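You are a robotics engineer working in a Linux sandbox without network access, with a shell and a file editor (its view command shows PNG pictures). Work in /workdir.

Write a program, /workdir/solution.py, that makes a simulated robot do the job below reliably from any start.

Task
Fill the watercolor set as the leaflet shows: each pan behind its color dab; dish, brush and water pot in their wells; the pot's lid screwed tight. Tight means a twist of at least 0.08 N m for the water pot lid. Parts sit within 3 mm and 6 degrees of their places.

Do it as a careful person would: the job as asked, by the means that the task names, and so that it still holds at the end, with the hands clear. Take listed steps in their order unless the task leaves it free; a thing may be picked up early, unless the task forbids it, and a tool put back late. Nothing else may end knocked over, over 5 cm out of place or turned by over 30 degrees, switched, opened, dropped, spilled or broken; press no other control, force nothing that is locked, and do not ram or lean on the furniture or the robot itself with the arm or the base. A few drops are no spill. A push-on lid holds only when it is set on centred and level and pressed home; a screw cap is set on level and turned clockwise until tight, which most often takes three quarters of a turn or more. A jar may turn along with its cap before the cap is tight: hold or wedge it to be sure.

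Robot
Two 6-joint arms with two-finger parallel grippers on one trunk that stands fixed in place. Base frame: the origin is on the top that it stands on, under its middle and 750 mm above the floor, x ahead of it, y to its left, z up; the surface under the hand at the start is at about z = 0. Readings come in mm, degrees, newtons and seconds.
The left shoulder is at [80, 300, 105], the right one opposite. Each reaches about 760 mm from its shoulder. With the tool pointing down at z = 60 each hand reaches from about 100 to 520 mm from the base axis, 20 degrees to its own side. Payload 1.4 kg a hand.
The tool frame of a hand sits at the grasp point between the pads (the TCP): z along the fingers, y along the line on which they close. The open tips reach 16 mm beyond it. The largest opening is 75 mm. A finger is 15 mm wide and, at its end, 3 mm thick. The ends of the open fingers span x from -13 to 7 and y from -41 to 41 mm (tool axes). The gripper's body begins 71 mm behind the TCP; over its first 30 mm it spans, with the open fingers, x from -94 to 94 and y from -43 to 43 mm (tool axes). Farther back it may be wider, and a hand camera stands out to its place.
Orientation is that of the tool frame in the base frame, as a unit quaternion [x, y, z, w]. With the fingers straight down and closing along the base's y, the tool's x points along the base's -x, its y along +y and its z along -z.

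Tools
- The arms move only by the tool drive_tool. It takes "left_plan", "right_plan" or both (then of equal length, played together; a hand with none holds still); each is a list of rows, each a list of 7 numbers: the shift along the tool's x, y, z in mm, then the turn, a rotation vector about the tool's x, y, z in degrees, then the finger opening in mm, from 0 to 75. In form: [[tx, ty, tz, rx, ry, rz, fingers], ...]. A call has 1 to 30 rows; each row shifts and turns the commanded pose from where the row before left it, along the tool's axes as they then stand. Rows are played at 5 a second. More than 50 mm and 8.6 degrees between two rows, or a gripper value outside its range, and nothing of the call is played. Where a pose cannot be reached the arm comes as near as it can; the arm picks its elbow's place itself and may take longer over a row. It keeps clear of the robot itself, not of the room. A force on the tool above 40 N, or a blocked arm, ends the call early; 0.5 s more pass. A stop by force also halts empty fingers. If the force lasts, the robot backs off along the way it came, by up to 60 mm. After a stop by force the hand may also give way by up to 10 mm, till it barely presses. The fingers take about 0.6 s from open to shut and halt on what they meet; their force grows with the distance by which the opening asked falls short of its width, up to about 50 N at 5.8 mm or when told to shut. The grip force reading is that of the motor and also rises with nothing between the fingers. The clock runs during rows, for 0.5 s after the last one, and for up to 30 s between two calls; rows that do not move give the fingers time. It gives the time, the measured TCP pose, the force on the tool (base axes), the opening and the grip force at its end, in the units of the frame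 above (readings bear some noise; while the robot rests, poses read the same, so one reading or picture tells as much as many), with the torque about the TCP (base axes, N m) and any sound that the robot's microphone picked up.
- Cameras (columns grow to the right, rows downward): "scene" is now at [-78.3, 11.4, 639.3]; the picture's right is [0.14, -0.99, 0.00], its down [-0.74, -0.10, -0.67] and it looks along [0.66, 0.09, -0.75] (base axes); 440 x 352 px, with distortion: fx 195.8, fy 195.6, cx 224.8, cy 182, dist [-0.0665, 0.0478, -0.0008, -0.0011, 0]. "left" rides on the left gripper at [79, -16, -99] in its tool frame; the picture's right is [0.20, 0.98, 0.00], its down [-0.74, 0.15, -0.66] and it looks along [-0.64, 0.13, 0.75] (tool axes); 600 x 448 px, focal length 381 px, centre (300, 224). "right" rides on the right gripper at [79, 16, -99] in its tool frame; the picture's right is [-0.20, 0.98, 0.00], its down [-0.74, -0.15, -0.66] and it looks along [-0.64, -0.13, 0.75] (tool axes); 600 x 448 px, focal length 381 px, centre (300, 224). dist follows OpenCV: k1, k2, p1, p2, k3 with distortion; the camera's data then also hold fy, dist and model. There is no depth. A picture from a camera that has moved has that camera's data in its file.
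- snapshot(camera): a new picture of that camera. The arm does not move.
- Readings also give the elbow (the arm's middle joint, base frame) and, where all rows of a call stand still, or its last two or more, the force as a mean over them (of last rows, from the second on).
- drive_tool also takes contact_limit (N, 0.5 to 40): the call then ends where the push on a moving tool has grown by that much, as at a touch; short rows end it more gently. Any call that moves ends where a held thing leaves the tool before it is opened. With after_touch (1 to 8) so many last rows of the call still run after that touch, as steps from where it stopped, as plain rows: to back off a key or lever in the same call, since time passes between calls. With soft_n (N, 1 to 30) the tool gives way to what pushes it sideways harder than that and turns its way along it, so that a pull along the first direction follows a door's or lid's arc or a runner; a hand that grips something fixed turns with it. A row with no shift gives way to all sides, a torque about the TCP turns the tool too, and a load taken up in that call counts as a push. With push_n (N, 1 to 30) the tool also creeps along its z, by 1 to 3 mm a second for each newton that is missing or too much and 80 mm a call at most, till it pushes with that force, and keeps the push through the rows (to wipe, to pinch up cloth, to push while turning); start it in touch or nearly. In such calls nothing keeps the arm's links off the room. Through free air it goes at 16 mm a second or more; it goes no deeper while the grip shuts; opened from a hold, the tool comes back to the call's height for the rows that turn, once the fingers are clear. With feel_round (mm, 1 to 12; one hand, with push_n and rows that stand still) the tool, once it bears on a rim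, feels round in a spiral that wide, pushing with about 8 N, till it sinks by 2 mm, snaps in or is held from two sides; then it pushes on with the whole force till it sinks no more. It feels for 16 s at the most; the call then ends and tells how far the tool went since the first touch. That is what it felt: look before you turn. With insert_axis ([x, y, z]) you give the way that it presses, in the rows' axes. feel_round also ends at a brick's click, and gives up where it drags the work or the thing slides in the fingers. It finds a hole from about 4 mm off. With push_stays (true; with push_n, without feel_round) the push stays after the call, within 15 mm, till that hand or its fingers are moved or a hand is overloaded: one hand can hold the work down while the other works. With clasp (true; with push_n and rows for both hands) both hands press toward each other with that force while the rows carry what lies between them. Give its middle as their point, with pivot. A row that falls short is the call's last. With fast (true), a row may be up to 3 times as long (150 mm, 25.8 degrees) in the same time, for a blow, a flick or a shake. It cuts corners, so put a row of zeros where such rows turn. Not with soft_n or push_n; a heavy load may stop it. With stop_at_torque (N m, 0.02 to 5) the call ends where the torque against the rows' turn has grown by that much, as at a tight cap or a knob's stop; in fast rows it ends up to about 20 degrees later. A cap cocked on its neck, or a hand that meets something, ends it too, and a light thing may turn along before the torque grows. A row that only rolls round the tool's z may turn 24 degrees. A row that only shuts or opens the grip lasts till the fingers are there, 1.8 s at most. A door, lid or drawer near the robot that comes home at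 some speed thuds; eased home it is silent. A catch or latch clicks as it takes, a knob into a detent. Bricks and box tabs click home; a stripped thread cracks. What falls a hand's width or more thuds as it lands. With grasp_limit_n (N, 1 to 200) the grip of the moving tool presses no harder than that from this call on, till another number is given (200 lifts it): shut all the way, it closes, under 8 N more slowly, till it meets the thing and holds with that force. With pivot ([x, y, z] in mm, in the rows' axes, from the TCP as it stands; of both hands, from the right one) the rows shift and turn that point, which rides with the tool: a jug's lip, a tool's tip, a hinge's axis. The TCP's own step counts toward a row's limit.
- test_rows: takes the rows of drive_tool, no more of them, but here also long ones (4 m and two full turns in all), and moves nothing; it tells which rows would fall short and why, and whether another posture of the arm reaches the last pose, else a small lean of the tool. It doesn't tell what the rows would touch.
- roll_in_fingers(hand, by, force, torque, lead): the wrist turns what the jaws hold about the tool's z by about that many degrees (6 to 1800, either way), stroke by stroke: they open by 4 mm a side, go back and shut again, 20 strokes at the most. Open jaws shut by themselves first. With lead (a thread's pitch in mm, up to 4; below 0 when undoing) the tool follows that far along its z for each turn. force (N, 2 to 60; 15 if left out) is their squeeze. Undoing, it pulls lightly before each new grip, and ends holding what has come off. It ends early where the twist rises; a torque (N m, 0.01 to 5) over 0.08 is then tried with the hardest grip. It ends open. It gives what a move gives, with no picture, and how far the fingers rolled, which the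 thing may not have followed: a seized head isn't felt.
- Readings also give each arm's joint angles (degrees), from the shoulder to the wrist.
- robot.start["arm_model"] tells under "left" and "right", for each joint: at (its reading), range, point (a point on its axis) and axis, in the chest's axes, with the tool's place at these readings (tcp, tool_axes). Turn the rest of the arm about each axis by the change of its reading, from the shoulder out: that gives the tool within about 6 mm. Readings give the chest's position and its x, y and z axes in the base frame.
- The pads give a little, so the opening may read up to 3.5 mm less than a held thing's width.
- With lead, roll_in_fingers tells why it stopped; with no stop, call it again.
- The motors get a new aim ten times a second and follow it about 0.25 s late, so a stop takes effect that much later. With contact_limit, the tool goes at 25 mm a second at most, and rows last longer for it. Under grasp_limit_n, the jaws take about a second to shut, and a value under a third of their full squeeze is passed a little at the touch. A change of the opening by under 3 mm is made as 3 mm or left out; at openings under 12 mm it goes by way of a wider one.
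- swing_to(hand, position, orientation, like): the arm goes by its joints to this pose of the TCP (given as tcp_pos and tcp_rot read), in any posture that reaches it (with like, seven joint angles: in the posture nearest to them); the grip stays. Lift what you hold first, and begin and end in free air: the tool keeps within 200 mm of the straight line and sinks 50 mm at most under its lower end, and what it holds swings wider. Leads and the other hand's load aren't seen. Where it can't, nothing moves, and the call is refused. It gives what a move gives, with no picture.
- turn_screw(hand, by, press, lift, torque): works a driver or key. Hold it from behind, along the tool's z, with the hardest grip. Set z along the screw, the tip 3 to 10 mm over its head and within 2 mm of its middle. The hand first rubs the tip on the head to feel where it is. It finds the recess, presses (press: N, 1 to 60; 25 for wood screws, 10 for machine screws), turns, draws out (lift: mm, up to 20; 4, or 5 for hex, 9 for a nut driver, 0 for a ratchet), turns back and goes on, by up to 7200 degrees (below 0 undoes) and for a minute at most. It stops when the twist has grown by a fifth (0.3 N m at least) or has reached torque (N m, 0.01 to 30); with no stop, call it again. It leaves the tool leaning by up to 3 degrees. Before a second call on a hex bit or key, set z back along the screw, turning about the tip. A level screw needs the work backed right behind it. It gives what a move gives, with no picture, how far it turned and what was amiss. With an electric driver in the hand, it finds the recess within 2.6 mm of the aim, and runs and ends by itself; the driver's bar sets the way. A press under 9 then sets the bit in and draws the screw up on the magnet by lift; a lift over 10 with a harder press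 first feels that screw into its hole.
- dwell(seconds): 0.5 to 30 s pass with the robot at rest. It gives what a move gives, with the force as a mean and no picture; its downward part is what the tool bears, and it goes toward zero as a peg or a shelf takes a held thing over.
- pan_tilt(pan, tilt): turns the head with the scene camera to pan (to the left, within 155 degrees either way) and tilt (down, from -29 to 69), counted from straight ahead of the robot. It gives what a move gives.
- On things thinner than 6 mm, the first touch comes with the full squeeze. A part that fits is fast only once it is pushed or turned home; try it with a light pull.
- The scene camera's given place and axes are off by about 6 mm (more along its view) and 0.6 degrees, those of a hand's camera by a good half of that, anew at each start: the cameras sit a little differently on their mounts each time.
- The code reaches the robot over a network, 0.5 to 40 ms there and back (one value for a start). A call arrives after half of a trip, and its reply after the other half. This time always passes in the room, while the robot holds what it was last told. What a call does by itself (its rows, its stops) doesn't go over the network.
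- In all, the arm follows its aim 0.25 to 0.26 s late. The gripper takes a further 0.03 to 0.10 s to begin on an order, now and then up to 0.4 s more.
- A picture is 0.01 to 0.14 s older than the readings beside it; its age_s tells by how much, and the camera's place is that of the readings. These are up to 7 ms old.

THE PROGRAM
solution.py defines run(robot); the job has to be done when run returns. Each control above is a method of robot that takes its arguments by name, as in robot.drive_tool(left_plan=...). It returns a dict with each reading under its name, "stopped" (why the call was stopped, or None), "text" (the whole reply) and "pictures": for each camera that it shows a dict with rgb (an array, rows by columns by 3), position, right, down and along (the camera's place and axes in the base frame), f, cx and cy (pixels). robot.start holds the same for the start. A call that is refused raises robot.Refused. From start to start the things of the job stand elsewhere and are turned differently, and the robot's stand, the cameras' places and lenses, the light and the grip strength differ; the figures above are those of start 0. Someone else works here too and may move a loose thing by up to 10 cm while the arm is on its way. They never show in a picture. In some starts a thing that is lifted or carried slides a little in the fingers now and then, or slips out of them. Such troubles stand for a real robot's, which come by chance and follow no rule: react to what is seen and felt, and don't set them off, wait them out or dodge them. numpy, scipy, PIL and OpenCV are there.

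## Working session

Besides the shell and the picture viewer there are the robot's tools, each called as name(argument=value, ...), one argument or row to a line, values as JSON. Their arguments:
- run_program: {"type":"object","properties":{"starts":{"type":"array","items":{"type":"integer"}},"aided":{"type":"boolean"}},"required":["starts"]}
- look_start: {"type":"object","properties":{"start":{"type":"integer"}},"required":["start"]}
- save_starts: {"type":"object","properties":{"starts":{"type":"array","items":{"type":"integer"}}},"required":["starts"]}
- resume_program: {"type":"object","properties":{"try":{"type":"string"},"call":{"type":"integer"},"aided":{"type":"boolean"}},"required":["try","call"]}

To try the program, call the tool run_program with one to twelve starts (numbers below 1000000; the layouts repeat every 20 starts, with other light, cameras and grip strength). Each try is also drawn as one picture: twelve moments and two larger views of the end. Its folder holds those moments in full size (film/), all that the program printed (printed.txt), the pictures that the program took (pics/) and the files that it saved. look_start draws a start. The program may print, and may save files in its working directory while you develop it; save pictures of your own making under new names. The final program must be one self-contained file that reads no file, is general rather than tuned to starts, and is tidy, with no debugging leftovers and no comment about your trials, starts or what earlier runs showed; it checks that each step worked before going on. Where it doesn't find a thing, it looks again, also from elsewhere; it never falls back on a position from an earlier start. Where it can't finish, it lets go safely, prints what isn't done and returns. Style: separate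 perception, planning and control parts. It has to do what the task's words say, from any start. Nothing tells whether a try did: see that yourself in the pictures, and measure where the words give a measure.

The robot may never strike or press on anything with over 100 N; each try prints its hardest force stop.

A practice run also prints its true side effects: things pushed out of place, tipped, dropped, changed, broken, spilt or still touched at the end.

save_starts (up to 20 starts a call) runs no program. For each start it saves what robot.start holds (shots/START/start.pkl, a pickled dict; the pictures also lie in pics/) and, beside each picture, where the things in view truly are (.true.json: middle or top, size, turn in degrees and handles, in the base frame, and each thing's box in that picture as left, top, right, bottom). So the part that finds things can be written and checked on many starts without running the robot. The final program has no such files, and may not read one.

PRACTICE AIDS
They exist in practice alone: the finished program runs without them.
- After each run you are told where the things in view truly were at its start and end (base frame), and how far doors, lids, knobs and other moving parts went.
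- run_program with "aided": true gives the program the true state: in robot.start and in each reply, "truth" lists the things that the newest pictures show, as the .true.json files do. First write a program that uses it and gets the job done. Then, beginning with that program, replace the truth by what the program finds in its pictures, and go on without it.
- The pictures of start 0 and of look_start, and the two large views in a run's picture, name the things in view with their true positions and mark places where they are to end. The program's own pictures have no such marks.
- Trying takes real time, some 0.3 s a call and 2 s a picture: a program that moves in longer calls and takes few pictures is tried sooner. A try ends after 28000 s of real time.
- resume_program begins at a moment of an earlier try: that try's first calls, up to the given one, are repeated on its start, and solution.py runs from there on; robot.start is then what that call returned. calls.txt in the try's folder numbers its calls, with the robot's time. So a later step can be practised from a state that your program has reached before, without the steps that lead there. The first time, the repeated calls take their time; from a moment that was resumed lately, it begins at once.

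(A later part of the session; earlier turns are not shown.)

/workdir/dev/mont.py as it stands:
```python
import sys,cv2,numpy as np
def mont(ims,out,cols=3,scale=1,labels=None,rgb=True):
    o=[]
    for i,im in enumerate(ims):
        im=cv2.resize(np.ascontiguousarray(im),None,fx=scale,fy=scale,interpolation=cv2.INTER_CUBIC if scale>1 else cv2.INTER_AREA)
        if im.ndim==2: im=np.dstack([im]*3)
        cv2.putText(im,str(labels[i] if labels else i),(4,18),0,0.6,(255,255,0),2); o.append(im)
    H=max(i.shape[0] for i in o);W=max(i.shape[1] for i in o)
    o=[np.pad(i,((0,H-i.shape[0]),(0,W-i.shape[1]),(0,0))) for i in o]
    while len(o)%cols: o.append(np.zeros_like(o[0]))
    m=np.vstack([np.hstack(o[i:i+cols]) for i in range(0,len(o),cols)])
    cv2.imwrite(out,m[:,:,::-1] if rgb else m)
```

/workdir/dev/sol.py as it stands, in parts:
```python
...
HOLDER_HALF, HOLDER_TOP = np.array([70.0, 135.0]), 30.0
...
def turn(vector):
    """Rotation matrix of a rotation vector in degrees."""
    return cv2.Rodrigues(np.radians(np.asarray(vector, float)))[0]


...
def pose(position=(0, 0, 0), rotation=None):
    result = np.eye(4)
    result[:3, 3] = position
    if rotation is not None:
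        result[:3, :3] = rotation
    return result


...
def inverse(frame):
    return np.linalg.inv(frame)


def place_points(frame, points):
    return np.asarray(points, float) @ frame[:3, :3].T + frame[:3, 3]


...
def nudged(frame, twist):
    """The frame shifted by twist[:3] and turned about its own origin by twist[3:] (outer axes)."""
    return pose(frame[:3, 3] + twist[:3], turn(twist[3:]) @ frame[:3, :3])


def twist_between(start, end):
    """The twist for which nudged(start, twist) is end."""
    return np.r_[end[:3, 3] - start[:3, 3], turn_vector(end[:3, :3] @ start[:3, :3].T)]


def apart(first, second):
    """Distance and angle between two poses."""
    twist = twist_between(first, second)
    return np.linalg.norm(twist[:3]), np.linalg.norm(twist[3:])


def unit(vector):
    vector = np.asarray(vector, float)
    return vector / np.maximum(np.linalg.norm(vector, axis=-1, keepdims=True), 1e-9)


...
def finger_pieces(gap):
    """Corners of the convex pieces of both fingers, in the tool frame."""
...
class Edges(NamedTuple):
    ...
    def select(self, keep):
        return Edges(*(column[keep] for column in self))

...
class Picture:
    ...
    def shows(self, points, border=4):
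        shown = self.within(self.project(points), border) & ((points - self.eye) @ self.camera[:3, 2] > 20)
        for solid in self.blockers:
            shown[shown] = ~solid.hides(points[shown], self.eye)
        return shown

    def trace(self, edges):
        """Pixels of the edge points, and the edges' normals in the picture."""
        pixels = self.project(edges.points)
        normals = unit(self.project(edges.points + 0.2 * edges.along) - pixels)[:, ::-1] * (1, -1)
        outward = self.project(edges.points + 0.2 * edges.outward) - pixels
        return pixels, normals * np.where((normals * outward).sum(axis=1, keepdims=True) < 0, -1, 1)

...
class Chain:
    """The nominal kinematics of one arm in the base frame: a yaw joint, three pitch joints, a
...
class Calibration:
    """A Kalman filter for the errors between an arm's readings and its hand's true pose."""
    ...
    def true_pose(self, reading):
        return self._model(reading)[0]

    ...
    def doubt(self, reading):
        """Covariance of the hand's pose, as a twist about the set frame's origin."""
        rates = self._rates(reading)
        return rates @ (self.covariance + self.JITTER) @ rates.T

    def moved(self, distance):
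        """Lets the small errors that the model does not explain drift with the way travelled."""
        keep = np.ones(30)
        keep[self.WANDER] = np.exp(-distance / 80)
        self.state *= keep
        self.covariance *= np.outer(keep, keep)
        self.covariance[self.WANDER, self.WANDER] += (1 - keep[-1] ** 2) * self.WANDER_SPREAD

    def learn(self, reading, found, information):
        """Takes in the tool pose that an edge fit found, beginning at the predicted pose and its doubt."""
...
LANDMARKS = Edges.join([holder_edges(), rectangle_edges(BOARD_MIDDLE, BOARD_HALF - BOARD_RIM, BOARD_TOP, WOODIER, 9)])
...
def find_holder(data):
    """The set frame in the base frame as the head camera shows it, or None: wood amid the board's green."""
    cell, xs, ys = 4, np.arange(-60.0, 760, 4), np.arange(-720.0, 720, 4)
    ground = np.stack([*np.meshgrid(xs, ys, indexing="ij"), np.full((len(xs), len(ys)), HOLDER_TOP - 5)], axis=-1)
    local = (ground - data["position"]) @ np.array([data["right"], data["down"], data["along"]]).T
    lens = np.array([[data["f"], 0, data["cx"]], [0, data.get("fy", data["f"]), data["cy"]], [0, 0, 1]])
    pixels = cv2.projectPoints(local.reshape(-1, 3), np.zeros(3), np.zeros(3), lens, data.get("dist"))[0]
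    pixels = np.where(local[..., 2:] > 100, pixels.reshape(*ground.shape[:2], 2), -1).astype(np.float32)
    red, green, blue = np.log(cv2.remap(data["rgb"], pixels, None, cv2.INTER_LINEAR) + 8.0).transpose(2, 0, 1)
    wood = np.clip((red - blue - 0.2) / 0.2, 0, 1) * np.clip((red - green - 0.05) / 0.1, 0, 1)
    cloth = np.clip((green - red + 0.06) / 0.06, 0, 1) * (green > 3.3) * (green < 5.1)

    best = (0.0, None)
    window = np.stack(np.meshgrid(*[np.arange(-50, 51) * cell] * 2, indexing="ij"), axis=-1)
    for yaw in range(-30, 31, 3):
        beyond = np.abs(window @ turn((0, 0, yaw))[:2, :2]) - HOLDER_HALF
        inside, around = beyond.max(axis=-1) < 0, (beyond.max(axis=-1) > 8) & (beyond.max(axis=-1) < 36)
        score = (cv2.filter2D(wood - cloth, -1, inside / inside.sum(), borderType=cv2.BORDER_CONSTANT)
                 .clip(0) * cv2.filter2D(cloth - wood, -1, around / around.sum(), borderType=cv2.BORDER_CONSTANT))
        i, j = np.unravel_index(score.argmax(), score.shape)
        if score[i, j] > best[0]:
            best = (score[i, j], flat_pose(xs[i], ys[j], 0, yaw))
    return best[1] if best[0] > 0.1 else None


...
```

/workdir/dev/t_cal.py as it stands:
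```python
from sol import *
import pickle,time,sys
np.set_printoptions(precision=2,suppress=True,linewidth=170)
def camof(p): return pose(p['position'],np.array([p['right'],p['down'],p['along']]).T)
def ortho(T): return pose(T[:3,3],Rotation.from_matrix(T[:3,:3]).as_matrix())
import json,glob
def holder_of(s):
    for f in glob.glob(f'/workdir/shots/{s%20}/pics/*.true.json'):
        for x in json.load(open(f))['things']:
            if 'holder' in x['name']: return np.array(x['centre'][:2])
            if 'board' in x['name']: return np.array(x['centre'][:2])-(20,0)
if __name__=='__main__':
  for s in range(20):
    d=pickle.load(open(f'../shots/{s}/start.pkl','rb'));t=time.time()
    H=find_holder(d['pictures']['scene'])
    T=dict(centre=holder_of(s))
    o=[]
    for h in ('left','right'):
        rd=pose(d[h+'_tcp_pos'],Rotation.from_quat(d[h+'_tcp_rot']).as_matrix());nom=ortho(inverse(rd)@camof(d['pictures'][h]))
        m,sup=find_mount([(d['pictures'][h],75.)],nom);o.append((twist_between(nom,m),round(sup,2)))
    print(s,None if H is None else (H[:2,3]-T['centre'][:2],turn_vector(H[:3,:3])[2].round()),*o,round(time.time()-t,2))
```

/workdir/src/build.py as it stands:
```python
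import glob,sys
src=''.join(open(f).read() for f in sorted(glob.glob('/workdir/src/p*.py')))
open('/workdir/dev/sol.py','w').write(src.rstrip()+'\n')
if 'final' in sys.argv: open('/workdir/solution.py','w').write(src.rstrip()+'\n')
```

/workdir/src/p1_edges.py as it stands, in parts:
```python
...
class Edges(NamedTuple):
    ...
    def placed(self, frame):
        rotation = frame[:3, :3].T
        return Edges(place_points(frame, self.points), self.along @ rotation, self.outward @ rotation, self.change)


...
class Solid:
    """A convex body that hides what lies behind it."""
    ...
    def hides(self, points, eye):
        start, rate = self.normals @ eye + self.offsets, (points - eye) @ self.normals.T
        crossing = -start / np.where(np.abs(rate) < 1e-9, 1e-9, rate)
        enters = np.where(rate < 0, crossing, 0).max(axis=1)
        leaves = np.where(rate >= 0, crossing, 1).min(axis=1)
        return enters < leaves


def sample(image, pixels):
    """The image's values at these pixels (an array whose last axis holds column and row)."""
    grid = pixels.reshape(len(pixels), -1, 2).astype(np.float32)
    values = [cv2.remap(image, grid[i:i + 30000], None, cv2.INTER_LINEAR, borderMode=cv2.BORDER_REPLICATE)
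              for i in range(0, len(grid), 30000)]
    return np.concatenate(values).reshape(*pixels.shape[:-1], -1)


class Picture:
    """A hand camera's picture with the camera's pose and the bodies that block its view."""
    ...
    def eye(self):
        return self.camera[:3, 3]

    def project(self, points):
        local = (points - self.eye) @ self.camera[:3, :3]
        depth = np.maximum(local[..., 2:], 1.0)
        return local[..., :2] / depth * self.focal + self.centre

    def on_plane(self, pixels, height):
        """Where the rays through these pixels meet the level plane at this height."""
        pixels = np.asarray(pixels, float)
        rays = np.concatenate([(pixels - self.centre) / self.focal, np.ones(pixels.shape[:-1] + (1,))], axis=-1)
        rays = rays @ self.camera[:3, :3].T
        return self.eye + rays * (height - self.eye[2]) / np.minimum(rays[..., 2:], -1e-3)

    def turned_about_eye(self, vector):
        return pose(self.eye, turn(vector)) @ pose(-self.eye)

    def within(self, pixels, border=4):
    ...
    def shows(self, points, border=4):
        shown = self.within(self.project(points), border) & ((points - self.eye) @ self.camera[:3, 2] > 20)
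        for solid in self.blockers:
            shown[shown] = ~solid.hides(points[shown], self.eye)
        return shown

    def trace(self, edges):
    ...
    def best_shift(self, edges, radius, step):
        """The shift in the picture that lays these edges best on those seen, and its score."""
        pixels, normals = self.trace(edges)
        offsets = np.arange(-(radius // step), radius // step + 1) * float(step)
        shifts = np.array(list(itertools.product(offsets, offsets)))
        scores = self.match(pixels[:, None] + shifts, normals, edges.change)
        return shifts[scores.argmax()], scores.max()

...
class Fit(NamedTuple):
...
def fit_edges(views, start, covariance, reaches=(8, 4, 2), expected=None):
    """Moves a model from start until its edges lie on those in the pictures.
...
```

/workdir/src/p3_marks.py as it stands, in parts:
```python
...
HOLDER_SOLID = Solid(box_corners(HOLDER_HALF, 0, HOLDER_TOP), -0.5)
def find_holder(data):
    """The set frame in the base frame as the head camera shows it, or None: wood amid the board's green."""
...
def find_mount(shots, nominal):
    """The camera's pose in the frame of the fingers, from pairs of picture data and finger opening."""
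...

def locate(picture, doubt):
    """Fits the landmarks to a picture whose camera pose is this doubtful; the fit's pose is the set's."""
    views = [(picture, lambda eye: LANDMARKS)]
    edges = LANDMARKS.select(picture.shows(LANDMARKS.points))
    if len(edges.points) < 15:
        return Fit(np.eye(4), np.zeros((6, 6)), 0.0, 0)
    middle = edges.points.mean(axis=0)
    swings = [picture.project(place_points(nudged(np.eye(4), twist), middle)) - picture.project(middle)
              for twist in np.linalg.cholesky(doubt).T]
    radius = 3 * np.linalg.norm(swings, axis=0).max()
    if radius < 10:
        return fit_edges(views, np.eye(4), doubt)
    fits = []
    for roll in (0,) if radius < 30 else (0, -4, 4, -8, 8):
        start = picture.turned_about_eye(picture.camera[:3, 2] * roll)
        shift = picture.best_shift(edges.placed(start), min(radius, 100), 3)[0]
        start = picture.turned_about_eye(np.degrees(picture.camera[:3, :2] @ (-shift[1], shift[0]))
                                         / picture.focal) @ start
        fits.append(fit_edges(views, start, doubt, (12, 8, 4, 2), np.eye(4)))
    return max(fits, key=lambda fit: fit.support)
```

View /workdir/v/a.png

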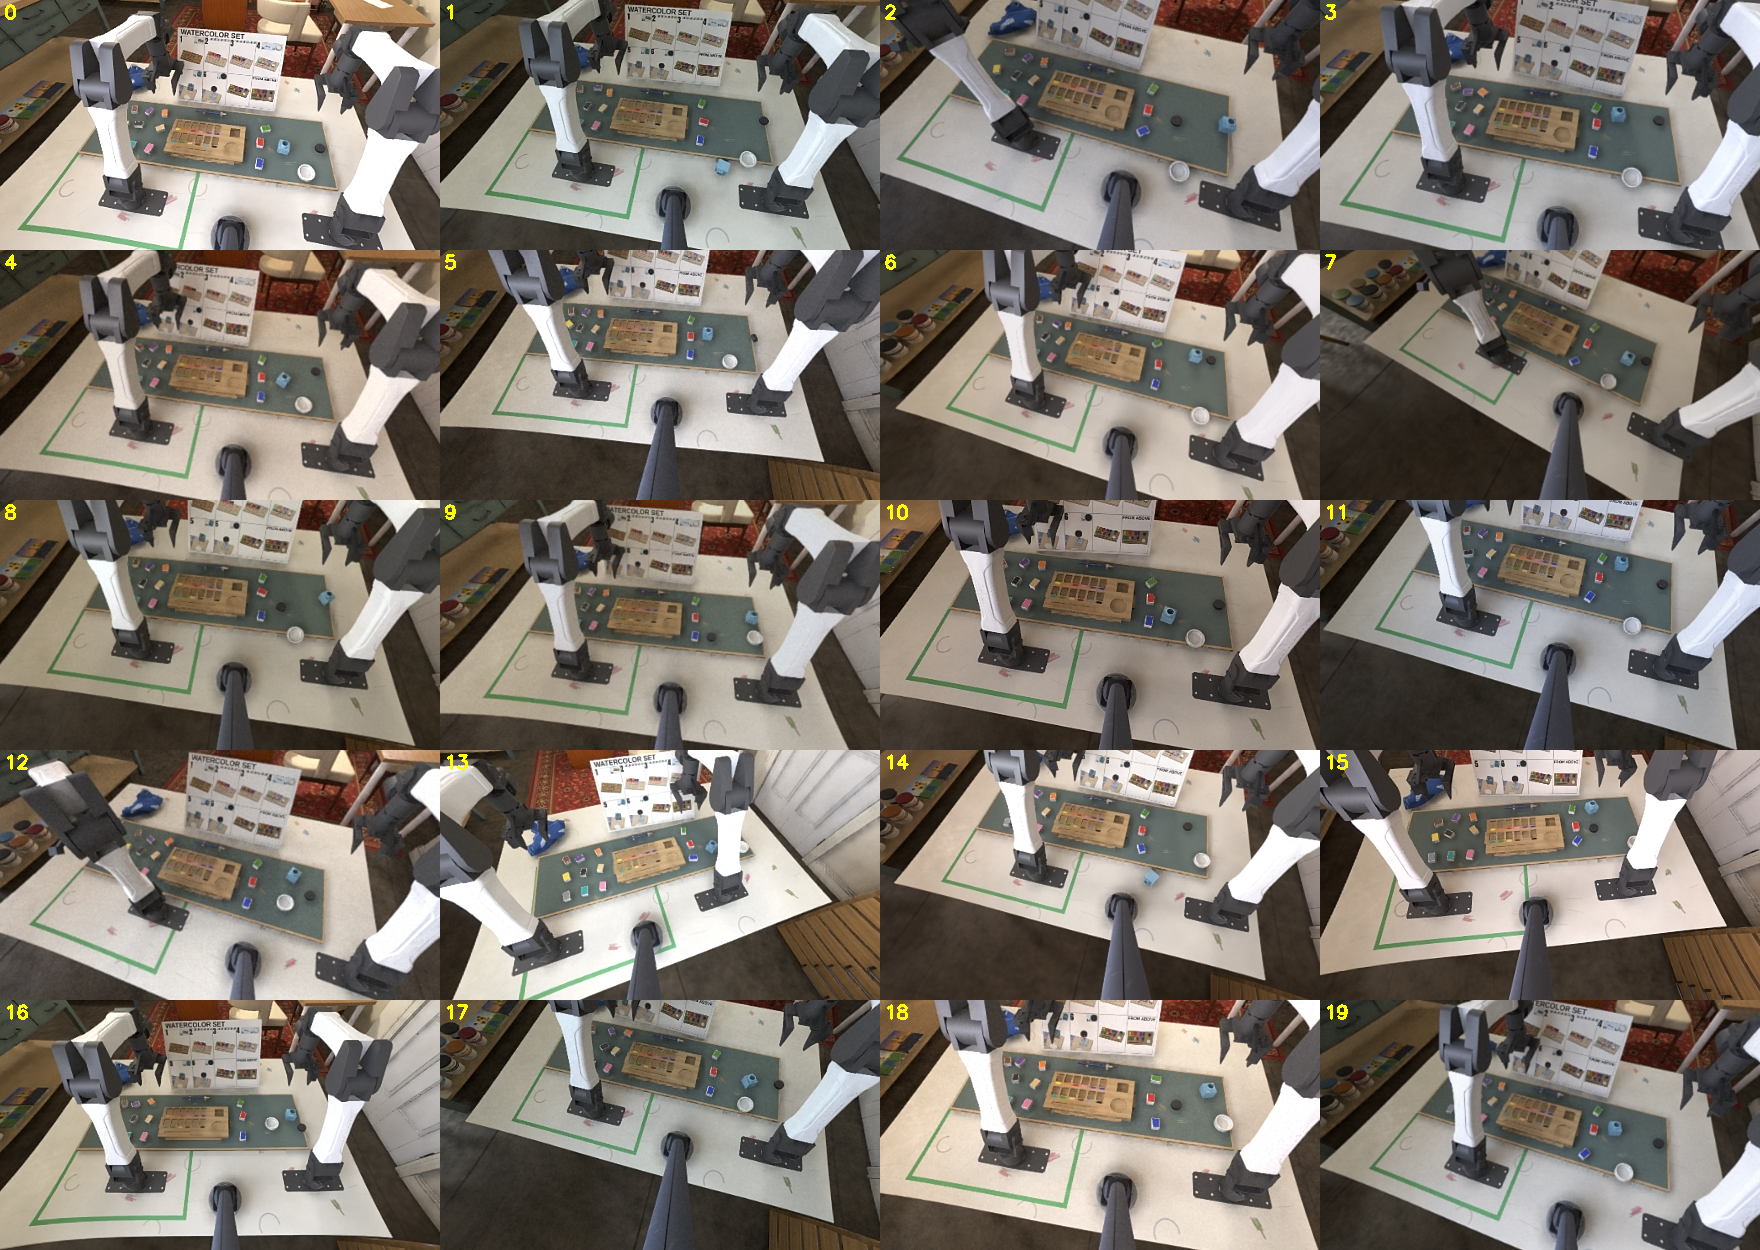

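```bash
cd /workdir/dev; python3 - <<'E'
s=open('t_cal.py').read()
s=s.replace("""            if 'board' in x['name']: return np.array(x['centre'][:2])-(20,0)""","""            if 'brush' in x['name']: return np.array(x['centre'][:2])-(124,0)""")
open('t_cal.py','w').write(s)
E
sed -i 's/return best\[1\] if best\[0\] > 0.1 else None/print(round(best[0],2),end=" ");return best[1] if best[0] > 0.1 else None/' sol.py; python3 t_cal.py | sed 's/array//g;s/np.float64//g'
```

```text
0.83 0 (([-9.,  8.]), (0.0)) (([-2.73,  2.99, -0.54,  0.6 ,  0.05, -0.09]), 0.91) (([-0.17,  2.  , -4.57,  0.04,  0.19,  0.01]), 0.92) 0.24
0.85 1 (([-9.,  0.]), (0.0)) (([ 3.57,  1.  , -6.07, -0.1 , -0.22,  0.05]), 0.95) (([-1.03, -0.18,  3.45, -0.08,  0.49,  0.11]), 0.89) 0.22
0.83 2 (([ 1., 14.]), (0.0)) (([ 4.25, -0.36,  0.64,  0.  ,  0.03, -0.18]), 0.88) (([-4.6 ,  1.43,  0.66, -0.06,  0.16,  0.08]), 0.89) 0.21
0.88 3 (([-1.,  0.]), (0.0)) (([ 2.  , -1.33,  2.98,  0.16, -0.19, -0.02]), 0.93) (([-1.4 , -2.76, -3.32,  0.02,  0.3 , -0.25]), 0.94) 0.21
0.81 4 (([19.,  0.]), (0.0)) (([-1.58, -0.66,  5.57,  0.09, -0.4 , -0.45]), 0.88) (([-2.69, -1.81, -0.45, -0.33, -0.03, -0.07]), 0.91) 0.21
0.83 5 (([ 3., 12.]), (0.0)) (([-4.88,  0.6 ,  5.59,  0.02, -0.14, -0.  ]), 0.91) (([-2.61,  4.81, -0.79, -0.01, -0.03,  0.14]), 0.89) 0.21
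0.8 6 (([-1.,  8.]), (0.0)) (([ 2.96,  1.07,  0.25, -0.18,  0.19, -0.01]), 0.88) (([ 1.4 ,  2.86, -1.56,  0.31, -0.06, -0.3 ]), 0.89) 0.21
0.78 7 (([1., 8.]), (0.0)) (([ 4.45,  3.82, -1.1 , -0.29,  0.23,  0.09]), 0.9) (([ 4.27, -1.46, -5.45,  0.21, -0.03, -0.29]), 0.51) 0.21
0.81 8 (([ 3., -8.]), (0.0)) (([ 1.06, -0.5 ,  1.01,  0.09, -0.32, -0.25]), 0.9) (([ 2.33,  3.79,  0.32, -0.04, -0.08,  0.15]), 0.87) 0.22
0.77 9 (([-1.,  4.]), (0.0)) (([ 4.63,  0.24, -2.05,  0.17, -0.02,  0.12]), 0.96) (([ 2.51,  2.34,  2.78, -0.27,  0.02,  0.25]), 0.91) 0.21
0.86 10 (([-13.,  -4.]), (0.0)) (([ 3.88, -4.42,  2.37,  0.46, -0.1 ,  0.12]), 0.87) (([-2.73, -0.95, -5.73,  0.29, -0.15, -0.  ]), 0.91) 0.22
0.71 11 (([-13.,   4.]), (0.0)) (([ 4.58, -0.68, -1.16, -0.03,  0.24,  0.06]), 0.94) (([ 1.32,  1.6 , -2.87, -0.19,  0.03,  0.15]), 0.89) 0.21
0.77 12 (([1., 4.]), (0.0)) (([-4.61,  0.12,  8.19,  0.18,  0.12,  0.16]), 0.92) (([-3.37,  0.19, -3.14, -0.08, -0.02,  0.15]), 0.8) 0.22
0.84 13 (([11.,  0.]), (0.0)) (([-3.96, -2.52,  5.44, -0.  , -0.18, -0.  ]), 0.9) (([ 0.22, -3.  , -2.38, -0.09,  0.11,  0.05]), 0.95) 0.22
0.89 14 (([  3., -14.]), (0.0)) (([ 3.04, -3.9 ,  1.9 , -0.2 ,  0.36,  0.06]), 0.94) (([ 3.  , -1.17, -4.04,  0.24, -0.  , -0.03]), 0.83) 0.22
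0.77 15 (([11.,  8.]), (0.0)) (([-1.57, -3.57,  0.17, -0.22,  0.13, -0.05]), 0.86) (([ 0.89,  1.55, -4.67, -0.39,  0.05,  0.15]), 0.94) 0.22
0.92 16 (([-5., -4.]), (0.0)) (([-1.1 , -1.12,  2.24,  0.21,  0.3 , -0.14]), 0.93) (([-1.55,  0.44, -0.59, -0.29, -0.08,  0.26]), 0.92) 0.22
0.85 17 (([-13.,   0.]), (0.0)) (([ 1.24, -4.06, -2.95, -0.02,  0.01, -0.14]), 0.9) (([-3.01, -3.44,  0.28,  0.01, -0.04,  0.17]), 0.92) 0.22
0.8 18 (([7., 0.]), (0.0)) (([ 1.02,  1.68,  2.73, -0.06, -0.02, -0.05]), 0.93) (([ 3.1 , -0.59, -5.66, -0.1 ,  0.29,  0.01]), 0.88) 0.22
0.86 19 (([-1., -6.]), (0.0)) (([-0.35, -1.73, -2.17, -0.09, -0.33, -0.01]), 0.94) (([ 0.32,  0.41,  2.32, -0.26,  0.07,  0.22]), 0.76) 0.22
```

```bash
cd /workdir; sed -i 's/return best\[1\] if best\[0\] > 0.1 else None/return best[1] if best[0] > 0.3 else None/' src/p3_marks.py; python3 src/build.py; cd dev; cat > t_cal2.py <<'E'
from t_cal import *
USE=sys.argv[1] if len(sys.argv)>1 else 'tcp'
out={}
for run in ('004_start0','004_start13','004_start15'):
  D=pickle.load(open(f'../runs/{run}/log.pkl','rb'));d=D['start'];H=find_holder(d['pictures']['scene'])
  for h,o in (('left',0),('right',42)):
    L=D['log'][o:o+42]
    rd=pose(d[h+'_tcp_pos'],Rotation.from_quat(d[h+'_tcp_rot']).as_matrix());nom=ortho(inverse(rd)@camof(d['pictures'][h]))
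    NOM=pose((79,-16.4 if h=='left' else 16.4,-99.2),nom[:3,:3])
    m,sup=find_mount([(l['pic'],l['gap']) for l in L[:5:2]]+[(d['pictures'][h],75.)],NOM)
    m2,sup2=find_mount([(l['pic'],l['gap']) for l in L[6:12]],NOM)
    print(run,h,'mount',twist_between(NOM,m),round(sup,2),twist_between(m,m2),round(sup2,2),'given',twist_between(NOM,nom))
    ch=Chain(d['arm_model'][h],np.array(d['chest position']));C=Calibration(ch,inverse(H));E=[];S=[];t=time.time();pics=[]
    for i,l in enumerate(L[6:]):
        r=pose(l['p'],l['R']) if USE=='tcp' else ortho(camof(l['pic']))@inverse(nom)
        C.moved(100);T=C.true_pose(r);P=Picture(l['pic'],T@m);P.blockers=[Solid(place_points(T,c),1.0) for c in finger_pieces(75)]+[HOLDER_SOLID]
        f=locate(P,C.doubt(r));F=inverse(f.pose)@T;E.append(twist_between(T,F));S.append(f.support)
        if f.support>.4:C.learn(r,F,f.information)
        pics.append((l['pic'],F@m,F,l['truth'],D['H']))
    out[run,h]=pics
    E=np.array(E);print(' first',E[0],np.linalg.norm(E[1:8,:3],axis=1),'rms later',np.sqrt((E[8:]**2).mean(0)),'sup',np.round([min(S),np.median(S)],2),round((time.time()-t)/36,2))
    print('  state',C.state[:24])
pickle.dump(out,open('views.pkl','wb'))
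E
python3 t_cal2.py cam | grep first;  python3 t_cal2.py tcp
```

```text
 first [ 7.31 -4.14  5.92 -1.83 -1.16  1.26] [36.88  2.63  4.82  2.68  1.69  2.03  0.92] rms later [0.64 0.88 0.45 0.12 0.12 0.1 ] sup [0.39 0.72] 0.05
 first [-3.92  0.65  2.46 -0.8  -0.97 -0.92] [5.27 0.88 1.27 2.07 2.13 0.89 0.65] rms later [0.76 0.64 0.43 0.09 0.08 0.12] sup [0.85 0.94] 0.03
 first [10.62 -3.5  10.32 -1.65 -1.45  0.39] [5.62 2.76 1.34 1.87 0.68 1.54 1.5 ] rms later [0.84 0.47 0.39 0.09 0.07 0.12] sup [0.79 0.92] 0.06
 first [12.45 -4.11  5.   -3.53  0.1   0.55] [2.96 1.72 2.84 2.51 0.14 1.52 1.92] rms later [1.29 1.67 0.98 0.38 0.3  0.33] sup [0.15 0.23] 0.03
 first [10.33  8.39 11.91  3.8  -2.44 -2.85] [10.38  3.17  2.05  0.87  0.28  0.58  1.84] rms later [0.61 0.66 0.7  0.12 0.12 0.13] sup [0.59 0.9 ] 0.04
 first [20.23 11.26  9.95  3.12 -2.85 -2.29] [8.51 1.21 2.79 2.3  1.97 1.08 3.46] rms later [1.57 1.33 1.24 0.19 0.23 0.18] sup [0.06 0.9 ] 0.04
004_start0 left mount [-1.91  2.64 -1.26  0.72  0.03  0.07] 0.91 [-0.2  -0.11 -0.11 -0.03  0.08 -0.03] 0.91 given [ 0.73 -0.84 -0.73  0.    0.    0.  ]
 first [ 7.69 -4.35  6.22 -1.92 -1.22  1.32] [37.45  2.75  5.78  2.36  1.54  2.23  0.63] rms later [0.56 0.63 0.47 0.12 0.12 0.12] sup [0.41 0.72] 0.05
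  state [-12.09  38.5   -1.76   0.33  -0.43   0.1    0.23  -0.58   1.36  -0.98   0.06   1.22   0.     0.01  -0.23   0.53   1.     0.    -0.02  -0.16   0.28  -0.04  -0.03   0.  ]
004_start0 right mount [ 0.21  0.82 -3.53 -0.01  0.16 -0.08] 0.92 [-0.15  0.24 -0.02  0.06  0.04  0.08] 0.91 given [ 0.31 -0.91  0.98  0.    0.    0.  ]
 first [-4.12  3.52  4.56 -0.9  -0.67 -0.91] [2.45 0.41 0.77 1.67 2.41 1.23 1.53] rms later [0.87 0.62 0.51 0.12 0.09 0.12] sup [0.8  0.94] 0.03
  state [ 1.6   6.44 -2.09 -0.42 -0.21 -0.    0.12 -0.73 -0.    2.22  0.17  1.03  0.    0.03  0.07  0.38  1.18  0.    0.63  0.26 -0.13  0.06  0.09  0.  ]
004_start13 left mount [-3.54 -1.32  4.13  0.01 -0.17  0.07] 0.86 [ 0.01 -0.18 -0.08  0.    0.   -0.09] 0.91 given [ 0.33  1.06 -1.18  0.    0.    0.  ]
 first [10.51 -3.76 10.32 -1.75 -1.44  0.48] [5.33 2.57 1.32 2.01 0.83 2.24 2.01] rms later [0.82 0.61 0.51 0.1  0.09 0.13] sup [0.8  0.93] 0.05
  state [ 5.63  0.13 -2.66  0.64 -0.63  0.3  -0.01 -0.3   0.55 -1.37 -0.61 -0.64  0.    0.01 -0.09  0.53  1.39 -0.    0.31 -0.28 -0.57 -0.    0.08  0.01]
004_start13 right mount [ 0.72 -1.87 -1.47 -0.13  0.09 -0.01] 0.94 [ 0.02  0.12 -0.17  0.03  0.04  0.03] 0.91 given [0.41 1.29 0.99 0.   0.   0.  ]
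 first [12.53 -4.09  5.08 -3.53  0.06  0.65] [3.23 1.48 1.   1.76 0.83 1.66 2.83] rms later [1.22 1.36 0.81 0.35 0.27 0.38] sup [0.15 0.23] 0.03
  state [ 7.98  9.99  1.98 -1.04 -0.86 -0.84 -0.11  0.35 -0.4   2.01  1.79 -1.18  0.    0.11  0.1   0.18  0.59  0.    0.07 -0.02 -0.07  0.15 -0.04 -0.  ]
004_start15 left mount [-1.68 -3.9  -0.46 -0.17  0.16  0.04] 0.86 [-0.07  0.02  0.16  0.03 -0.04 -0.01] 0.87 given [-0.13 -0.58 -0.58  0.    0.    0.  ]
 first [10.78  8.52 12.04  3.71 -2.5  -2.86] [9.98 2.33 2.25 1.1  0.52 0.62 1.56] rms later [0.66 0.62 0.6  0.13 0.12 0.13] sup [0.57 0.9 ] 0.04
  state [15.49  3.32 -5.64  0.42 -0.94 -0.1  -0.16 -0.25  0.38  1.63  1.03 -3.9   0.    0.03 -0.13  0.86  0.83 -0.    0.28 -0.24  0.31  0.06 -0.05  0.02]
004_start15 right mount [ 0.41  0.98 -3.96 -0.46  0.03  0.06] 0.92 [-0.21  0.17 -0.02  0.02  0.07  0.07] 0.89 given [-0.52 -0.28  0.66  0.    0.    0.  ]
 first [20.26 11.   10.06  3.15 -2.84 -2.39] [8.8  1.35 2.2  2.08 1.55 1.36 1.4 ] rms later [1.7  1.18 1.41 0.16 0.18 0.15] sup [0.11 0.9 ] 0.04
  state [ 9.42  7.23 -2.66 -0.53 -1.03 -0.81  0.06 -0.88  0.62 -1.2  -1.02  3.67  0.    0.04  0.1   0.58  1.65  0.    0.4   0.84 -0.37  0.    0.2   0.01]
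```

```bash
cd /workdir/dev; cat > dbg.py <<'E'
from sol import *
from mont import mont
def draw(P,edges,col=(0,255,0),im=None,L=3):
    im=P.rgb.astype('u1').copy() if im is None else im
    e=edges.select(P.shows(edges.points))
    if len(e.points):
      u,n=P.trace(e)
      for a,b in zip(u,n):
        t=b[::-1]*[1,-1]*L/2
        cv2.line(im,tuple(np.round((a-t)*16).astype(int)),tuple(np.round((a+t)*16).astype(int)),col,1,cv2.LINE_AA,4)
    return im
E
python3 - <<'E'
import pickle
from dbg import *
o=pickle.load(open('views.pkl','rb'));ims=[]
for k in (('004_start0','left'),('004_start13','right')):
    for pic,cam,F,tr,H in o[k][:3]:
        ims.append(draw(Picture(pic,cam),LANDMARKS)[::-1,::-1])
mont(ims,'../v/a.png')
E
```

```text
(no output)
```

View /workdir/v/a.png

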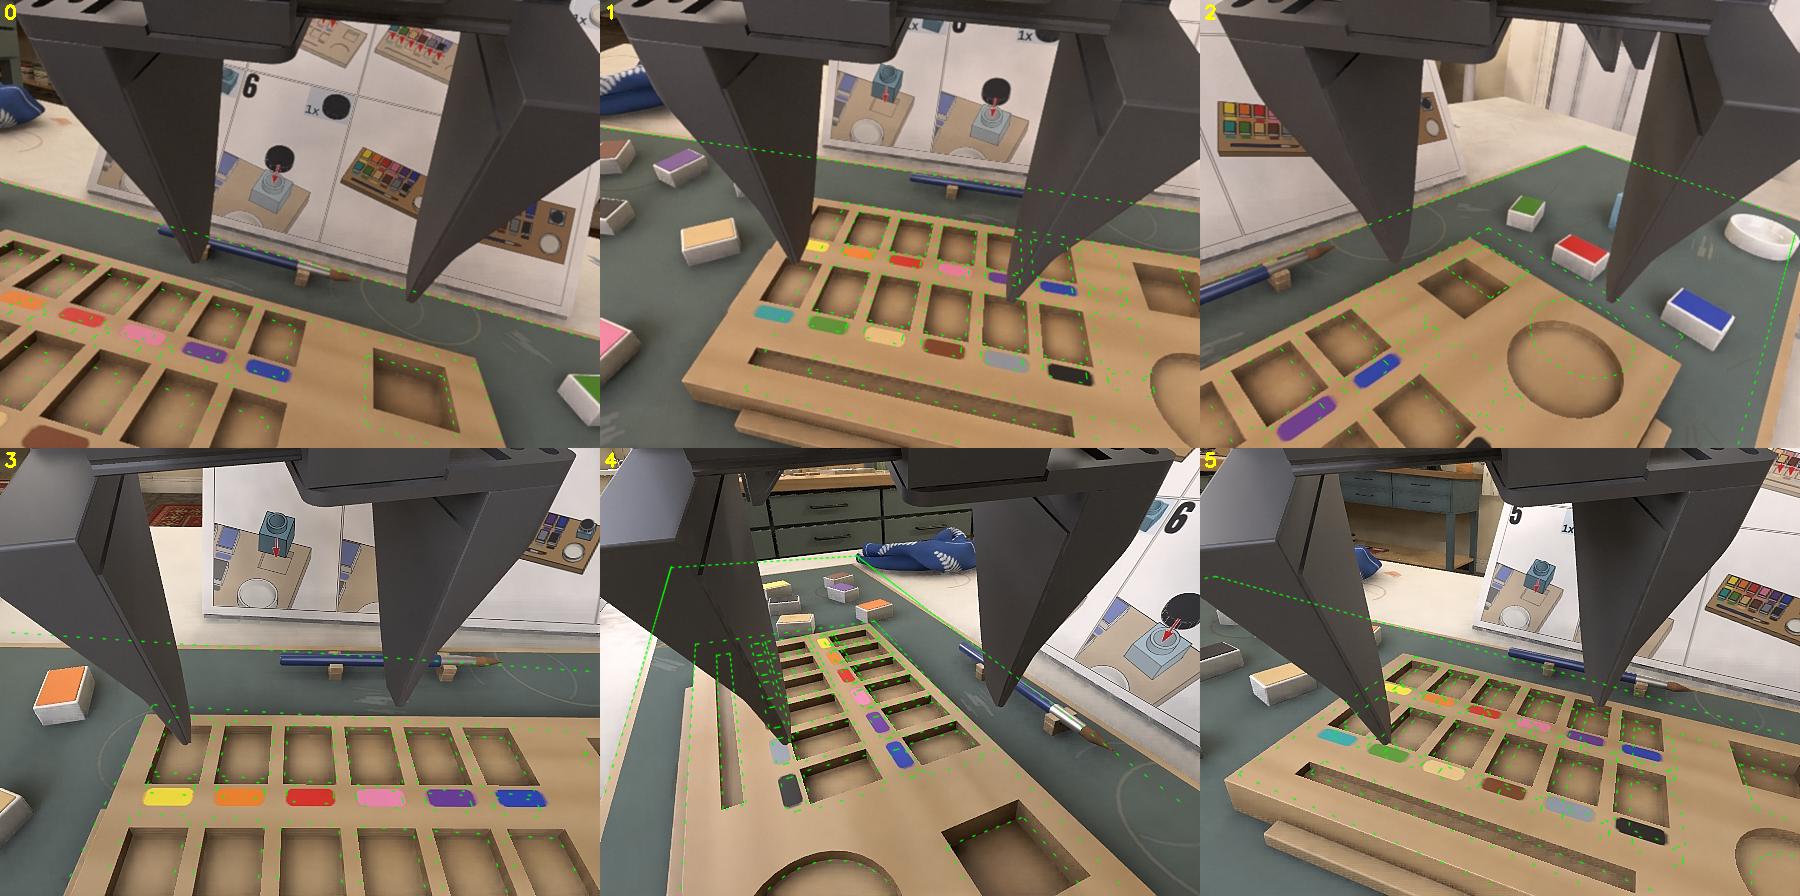

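```bash
cd /workdir; python3 - <<'E'
s=open('/workdir/src/p1_edges.py').read()
s=s.replace('''    def turned_about_eye(self, vector):
        return pose(self.eye, turn(vector)) @ pose(-self.eye)
''','''    def swing(self, point, shift):
        """The turn about the eye that moves a point by this many pixels."""
        ray = self.camera[:3, :3] @ np.r_[(self.project(point) + shift - self.centre) / self.focal, 1]
        return pose(self.eye, turn(np.degrees(np.cross(unit(point - self.eye), unit(ray))))) @ pose(-self.eye)
''',1)
open('/workdir/src/p1_edges.py','w').write(s)
s=open('/workdir/src/p3_marks.py').read()
i=s.index('def locate(')
s=s[:i]+'''def locate(picture, doubt):
    """Fits the landmarks to a picture whose camera pose is this doubtful; the fit's pose is the set's."""
    views = [(picture, lambda eye: LANDMARKS)]
    edges = LANDMARKS.select(picture.shows(LANDMARKS.points))
    if len(edges.points) < 15:
        return Fit(np.eye(4), np.zeros((6, 6)), 0.0, 0)
    middle = picture.on_plane(picture.project(edges.points).mean(axis=0), HOLDER_TOP)
    twists = np.random.default_rng(0).multivariate_normal(np.zeros(6), doubt, 40)
    guesses = [nudged(np.eye(4), twist) for twist in twists]
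    shifts = np.array([picture.project(place_points(guess, middle)) - picture.project(middle) for guess in guesses])
    radius = min(3 * shifts.std(axis=0).max(), 110)
    fits = [fit_edges(views, np.eye(4), doubt, (10, 6, 3, 2))]
    if radius > 12 and (fits[0].support < 0.8 or radius > 30):
        few, starts = edges.select(slice(None, None, 1 + len(edges.points) // 150)), []
        for guess, shift in list(zip(guesses, shifts))[:int(radius / 2)]:
            guess = picture.swing(place_points(guess, middle), -shift) @ guess
            shift, score = picture.best_shift(few.placed(guess), radius, 4)
            starts.append((score, picture.swing(middle, shift) @ guess))
        starts.sort(key=lambda start: -start[0])
        fits += [fit_edges(views, start, doubt, (14, 12, 10, 6, 3, 2), np.eye(4)) for _, start in starts[:8]]
    return max(fits, key=lambda fit: fit.support)

'''
open('/workdir/src/p3_marks.py','w').write(s)
E
python3 src/build.py; cd dev; sed -i 's/f.support>.4/f.support>.6/' t_cal2.py; python3 t_cal2.py tcp | grep first; cat > t_cal3.py <<'E'
from t_cal import *
# first-lock test from every logged view
V=pickle.load(open('views.pkl','rb'))
for run in ('004_start0','004_start13','004_start15'):
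  D=pickle.load(open(f'../runs/{run}/log.pkl','rb'));d=D['start'];H=find_holder(d['pictures']['scene'])
  for h,o in (('left',0),('right',42)):
    L=D['log'][o+6:o+42];ch=Chain(d['arm_model'][h],np.array(d['chest position']));res=[];t=time.time()
    for l,(pic,cam,F,_,_) in list(zip(L,V[run,h]))[:14]:
        m=inverse(F)@cam;C=Calibration(ch,inverse(H));r=pose(l['p'],l['R']);T=C.true_pose(r);P=Picture(pic,T@m);P.blockers=[Solid(place_points(T,c),1.0) for c in finger_pieces(75)]+[HOLDER_SOLID]
        f=locate(P,C.doubt(r));res.append((round(apart(inverse(f.pose)@T,F)[0]),round(f.support,2)))
    print(run,h,res,round((time.time()-t)/14,2))
E
python3 t_cal3.py
```

```text
 first [ 7.69 -4.34  6.22 -1.91 -1.22  1.32] [14.49  2.02  3.57  3.72  1.83  1.07  2.16] rms later [0.63 1.29 1.56 0.09 0.2  0.14] sup [0.38 0.48] 0.08
 first [-4.99  5.9   7.93 -0.97 -0.13 -0.96] [4.96 0.92 1.04 1.72 2.38 1.03 2.55] rms later [0.88 0.6  0.49 0.1  0.09 0.12] sup [0.87 0.94] 0.04
 first [10.51 -3.76 10.32 -1.75 -1.44  0.48] [5.34 2.51 1.3  1.85 0.77 2.27 1.9 ] rms later [0.84 0.52 0.5  0.09 0.09 0.14] sup [0.8  0.93] 0.08
 first [12.11 -5.96  3.62 -1.43 -0.   -1.98] [6.92 3.03 2.12 0.65 0.52 0.71 0.77] rms later [0.64 0.5  0.51 0.09 0.11 0.14] sup [0.89 0.94] 0.07
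 first [15.09  8.7   7.27  2.19 -2.06 -3.16] [2.84 2.8  2.17 1.64 1.1  0.8  1.22] rms later [0.73 0.59 0.7  0.1  0.12 0.12] sup [0.75 0.91] 0.05
 first [12.35  8.65  6.    2.5  -2.14 -3.27] [4.06 1.48 1.05 1.24 0.62 0.68 1.06] rms later [0.84 0.53 0.26 0.08 0.08 0.11] sup [0.85 0.94] 0.05
004_start0 left [(0, 0.9), (8, 0.74), (17, 0.98), (7, 0.99), (8, 0.95), (12, 1.0), (9, 0.91), (10, 1.0), (17, 0.95), (15, 0.97), (13, 1.0), (10, 0.9), (5, 0.91), (11, 0.66)] 1.1
004_start0 right [(0, 0.9), (8, 1.0), (8, 0.95), (4, 0.99), (6, 0.92), (4, 0.95), (8, 0.87), (6, 1.0), (2, 0.97), (3, 1.0), (6, 0.99), (4, 0.93), (10, 1.0), (8, 1.0)] 1.06
004_start13 left [(0, 0.89), (5, 0.96), (3, 0.93), (0, 0.95), (3, 0.95), (1, 0.99), (3, 0.89), (3, 0.92), (1, 0.91), (1, 1.0), (2, 0.76), (5, 0.9), (3, 0.89), (2, 0.94)] 1.12
004_start13 right [(0, 0.99), (0, 0.9), (0, 0.9), (0, 0.96), (0, 0.93), (0, 0.92), (0, 0.96), (2, 0.92), (1, 0.96), (0, 0.95), (2, 0.93), (3, 0.96), (0, 0.97), (3, 0.92)] 1.2
004_start15 left [(0, 0.86), (2, 0.88), (3, 0.85), (1, 0.98), (0, 0.94), (4, 0.9), (4, 0.85), (6, 0.99), (6, 0.95), (3, 0.92), (2, 0.9), (1, 0.84), (0, 0.93), (0, 0.95)] 1.03
004_start15 right [(0, 1.0), (1, 0.88), (4, 1.0), (0, 1.0), (1, 0.86), (1, 0.91), (1, 0.8), (4, 0.99), (4, 0.93), (0, 0.94), (3, 0.94), (3, 1.0), (1, 1.0), (2, 0.99)] 1.01
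```

```bash
cd /workdir; python3 - <<'E'
s=open('/workdir/src/p1_edges.py').read()
s=s.replace('''        for solid in self.blockers:
            shown[shown] = ~solid.hides(points[shown], self.eye)
        return shown
''','''        shown[shown] = in_sight(points[shown], self.eye, self.blockers)
        return shown
''',1)
s=s.replace('''def sample(image''','''def in_sight(points, eye, solids):
    seen = np.ones(len(points), bool)
    for solid in solids:
        seen &= ~solid.hides(points, eye)
    return seen


def sample(image''',1)
open('/workdir/src/p1_edges.py','w').write(s)
s=open('/workdir/src/p3_marks.py').read()
s=s.replace('''def locate(picture, doubt):''','''def locate(picture, doubt, solids):''')
s=s.replace('''    views = [(picture, lambda eye: LANDMARKS)]
    edges = LANDMARKS.select(picture.shows(LANDMARKS.points))
''','''    landmarks = LANDMARKS.select(in_sight(LANDMARKS.points, picture.eye, solids))
    views = [(picture, lambda eye: landmarks)]
    edges = landmarks.select(picture.shows(landmarks.points))
''')
open('/workdir/src/p3_marks.py','w').write(s)
E
python3 src/build.py; cd dev; sed -i 's/+\[HOLDER_SOLID\]//; s/C.doubt(r))/C.doubt(r),[HOLDER_SOLID])/' t_cal2.py t_cal3.py; python3 t_cal2.py tcp | grep first; python3 t_cal3.py
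```

```text
 first [-6.06  0.85 10.51 -2.18 -2.5   0.93] [0.56 2.21 1.01 0.16 0.81 0.94 0.12] rms later [0.47 0.48 0.33 0.1  0.09 0.13] sup [0.84 0.94] 0.06
 first [-4.39  3.03  7.12 -0.85 -0.14 -0.79] [2.31 0.98 1.09 1.59 2.03 1.04 0.81] rms later [0.83 0.54 0.31 0.1  0.08 0.12] sup [0.87 0.94] 0.05
 first [ 9.84 -9.19  9.75 -2.46 -1.7  -0.67] [0.51 2.95 1.36 1.74 0.59 2.11 0.43] rms later [0.81 0.44 0.37 0.08 0.08 0.14] sup [0.85 0.93] 0.05
 first [16.23 -6.92  3.9  -0.99  1.08 -1.35] [2.38 2.51 1.21 0.77 0.58 0.69 0.9 ] rms later [0.6  0.44 0.25 0.09 0.11 0.14] sup [0.9  0.94] 0.07
 first [16.82  7.99  5.91  2.08 -2.16 -3.31] [0.51 2.28 1.65 1.12 0.97 0.61 1.39] rms later [0.68 0.62 0.3  0.1  0.13 0.12] sup [0.82 0.91] 0.06
 first [14.26 13.04  6.4   1.51 -1.53 -4.32] [2.47 0.98 1.24 1.06 0.42 0.53 0.99] rms later [0.83 0.54 0.26 0.07 0.08 0.11] sup [0.89 0.94] 0.05
004_start0 left [(0, 0.95), (0, 0.92), (0, 0.86), (0, 0.95), (0, 0.94), (0, 0.96), (0, 0.94), (0, 0.96), (1, 0.85), (0, 0.93), (0, 0.93), (0, 0.94), (0, 0.93), (0, 0.9)] 1.2
004_start0 right [(0, 0.93), (0, 0.91), (0, 0.88), (0, 0.95), (0, 0.94), (0, 0.94), (0, 0.94), (0, 0.91), (0, 0.94), (0, 0.94), (0, 0.88), (0, 0.92), (0, 0.96), (0, 0.89)] 1.11
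004_start13 left [(0, 0.94), (0, 0.94), (0, 0.86), (0, 0.93), (1, 0.85), (0, 0.96), (0, 0.91), (0, 0.88), (0, 0.94), (0, 0.95), (0, 0.91), (0, 0.92), (0, 0.93), (0, 0.94)] 1.19
004_start13 right [(0, 0.94), (0, 0.9), (0, 0.91), (0, 0.94), (0, 0.93), (0, 0.92), (0, 0.96), (0, 0.92), (0, 0.91), (0, 0.95), (0, 0.93), (0, 0.93), (0, 0.96), (0, 0.92)] 1.27
004_start15 left [(0, 0.92), (0, 0.88), (0, 0.84), (0, 0.93), (0, 0.9), (0, 0.84), (0, 0.9), (0, 0.92), (0, 0.91), (0, 0.93), (0, 0.92), (0, 0.87), (0, 0.91), (0, 0.91)] 1.2
004_start15 right [(0, 0.94), (0, 0.94), (0, 0.94), (0, 0.93), (0, 0.91), (0, 0.93), (0, 0.91), (0, 0.92), (0, 0.94), (0, 0.94), (0, 0.9), (0, 0.97), (0, 0.95), (0, 0.96)] 1.14
```

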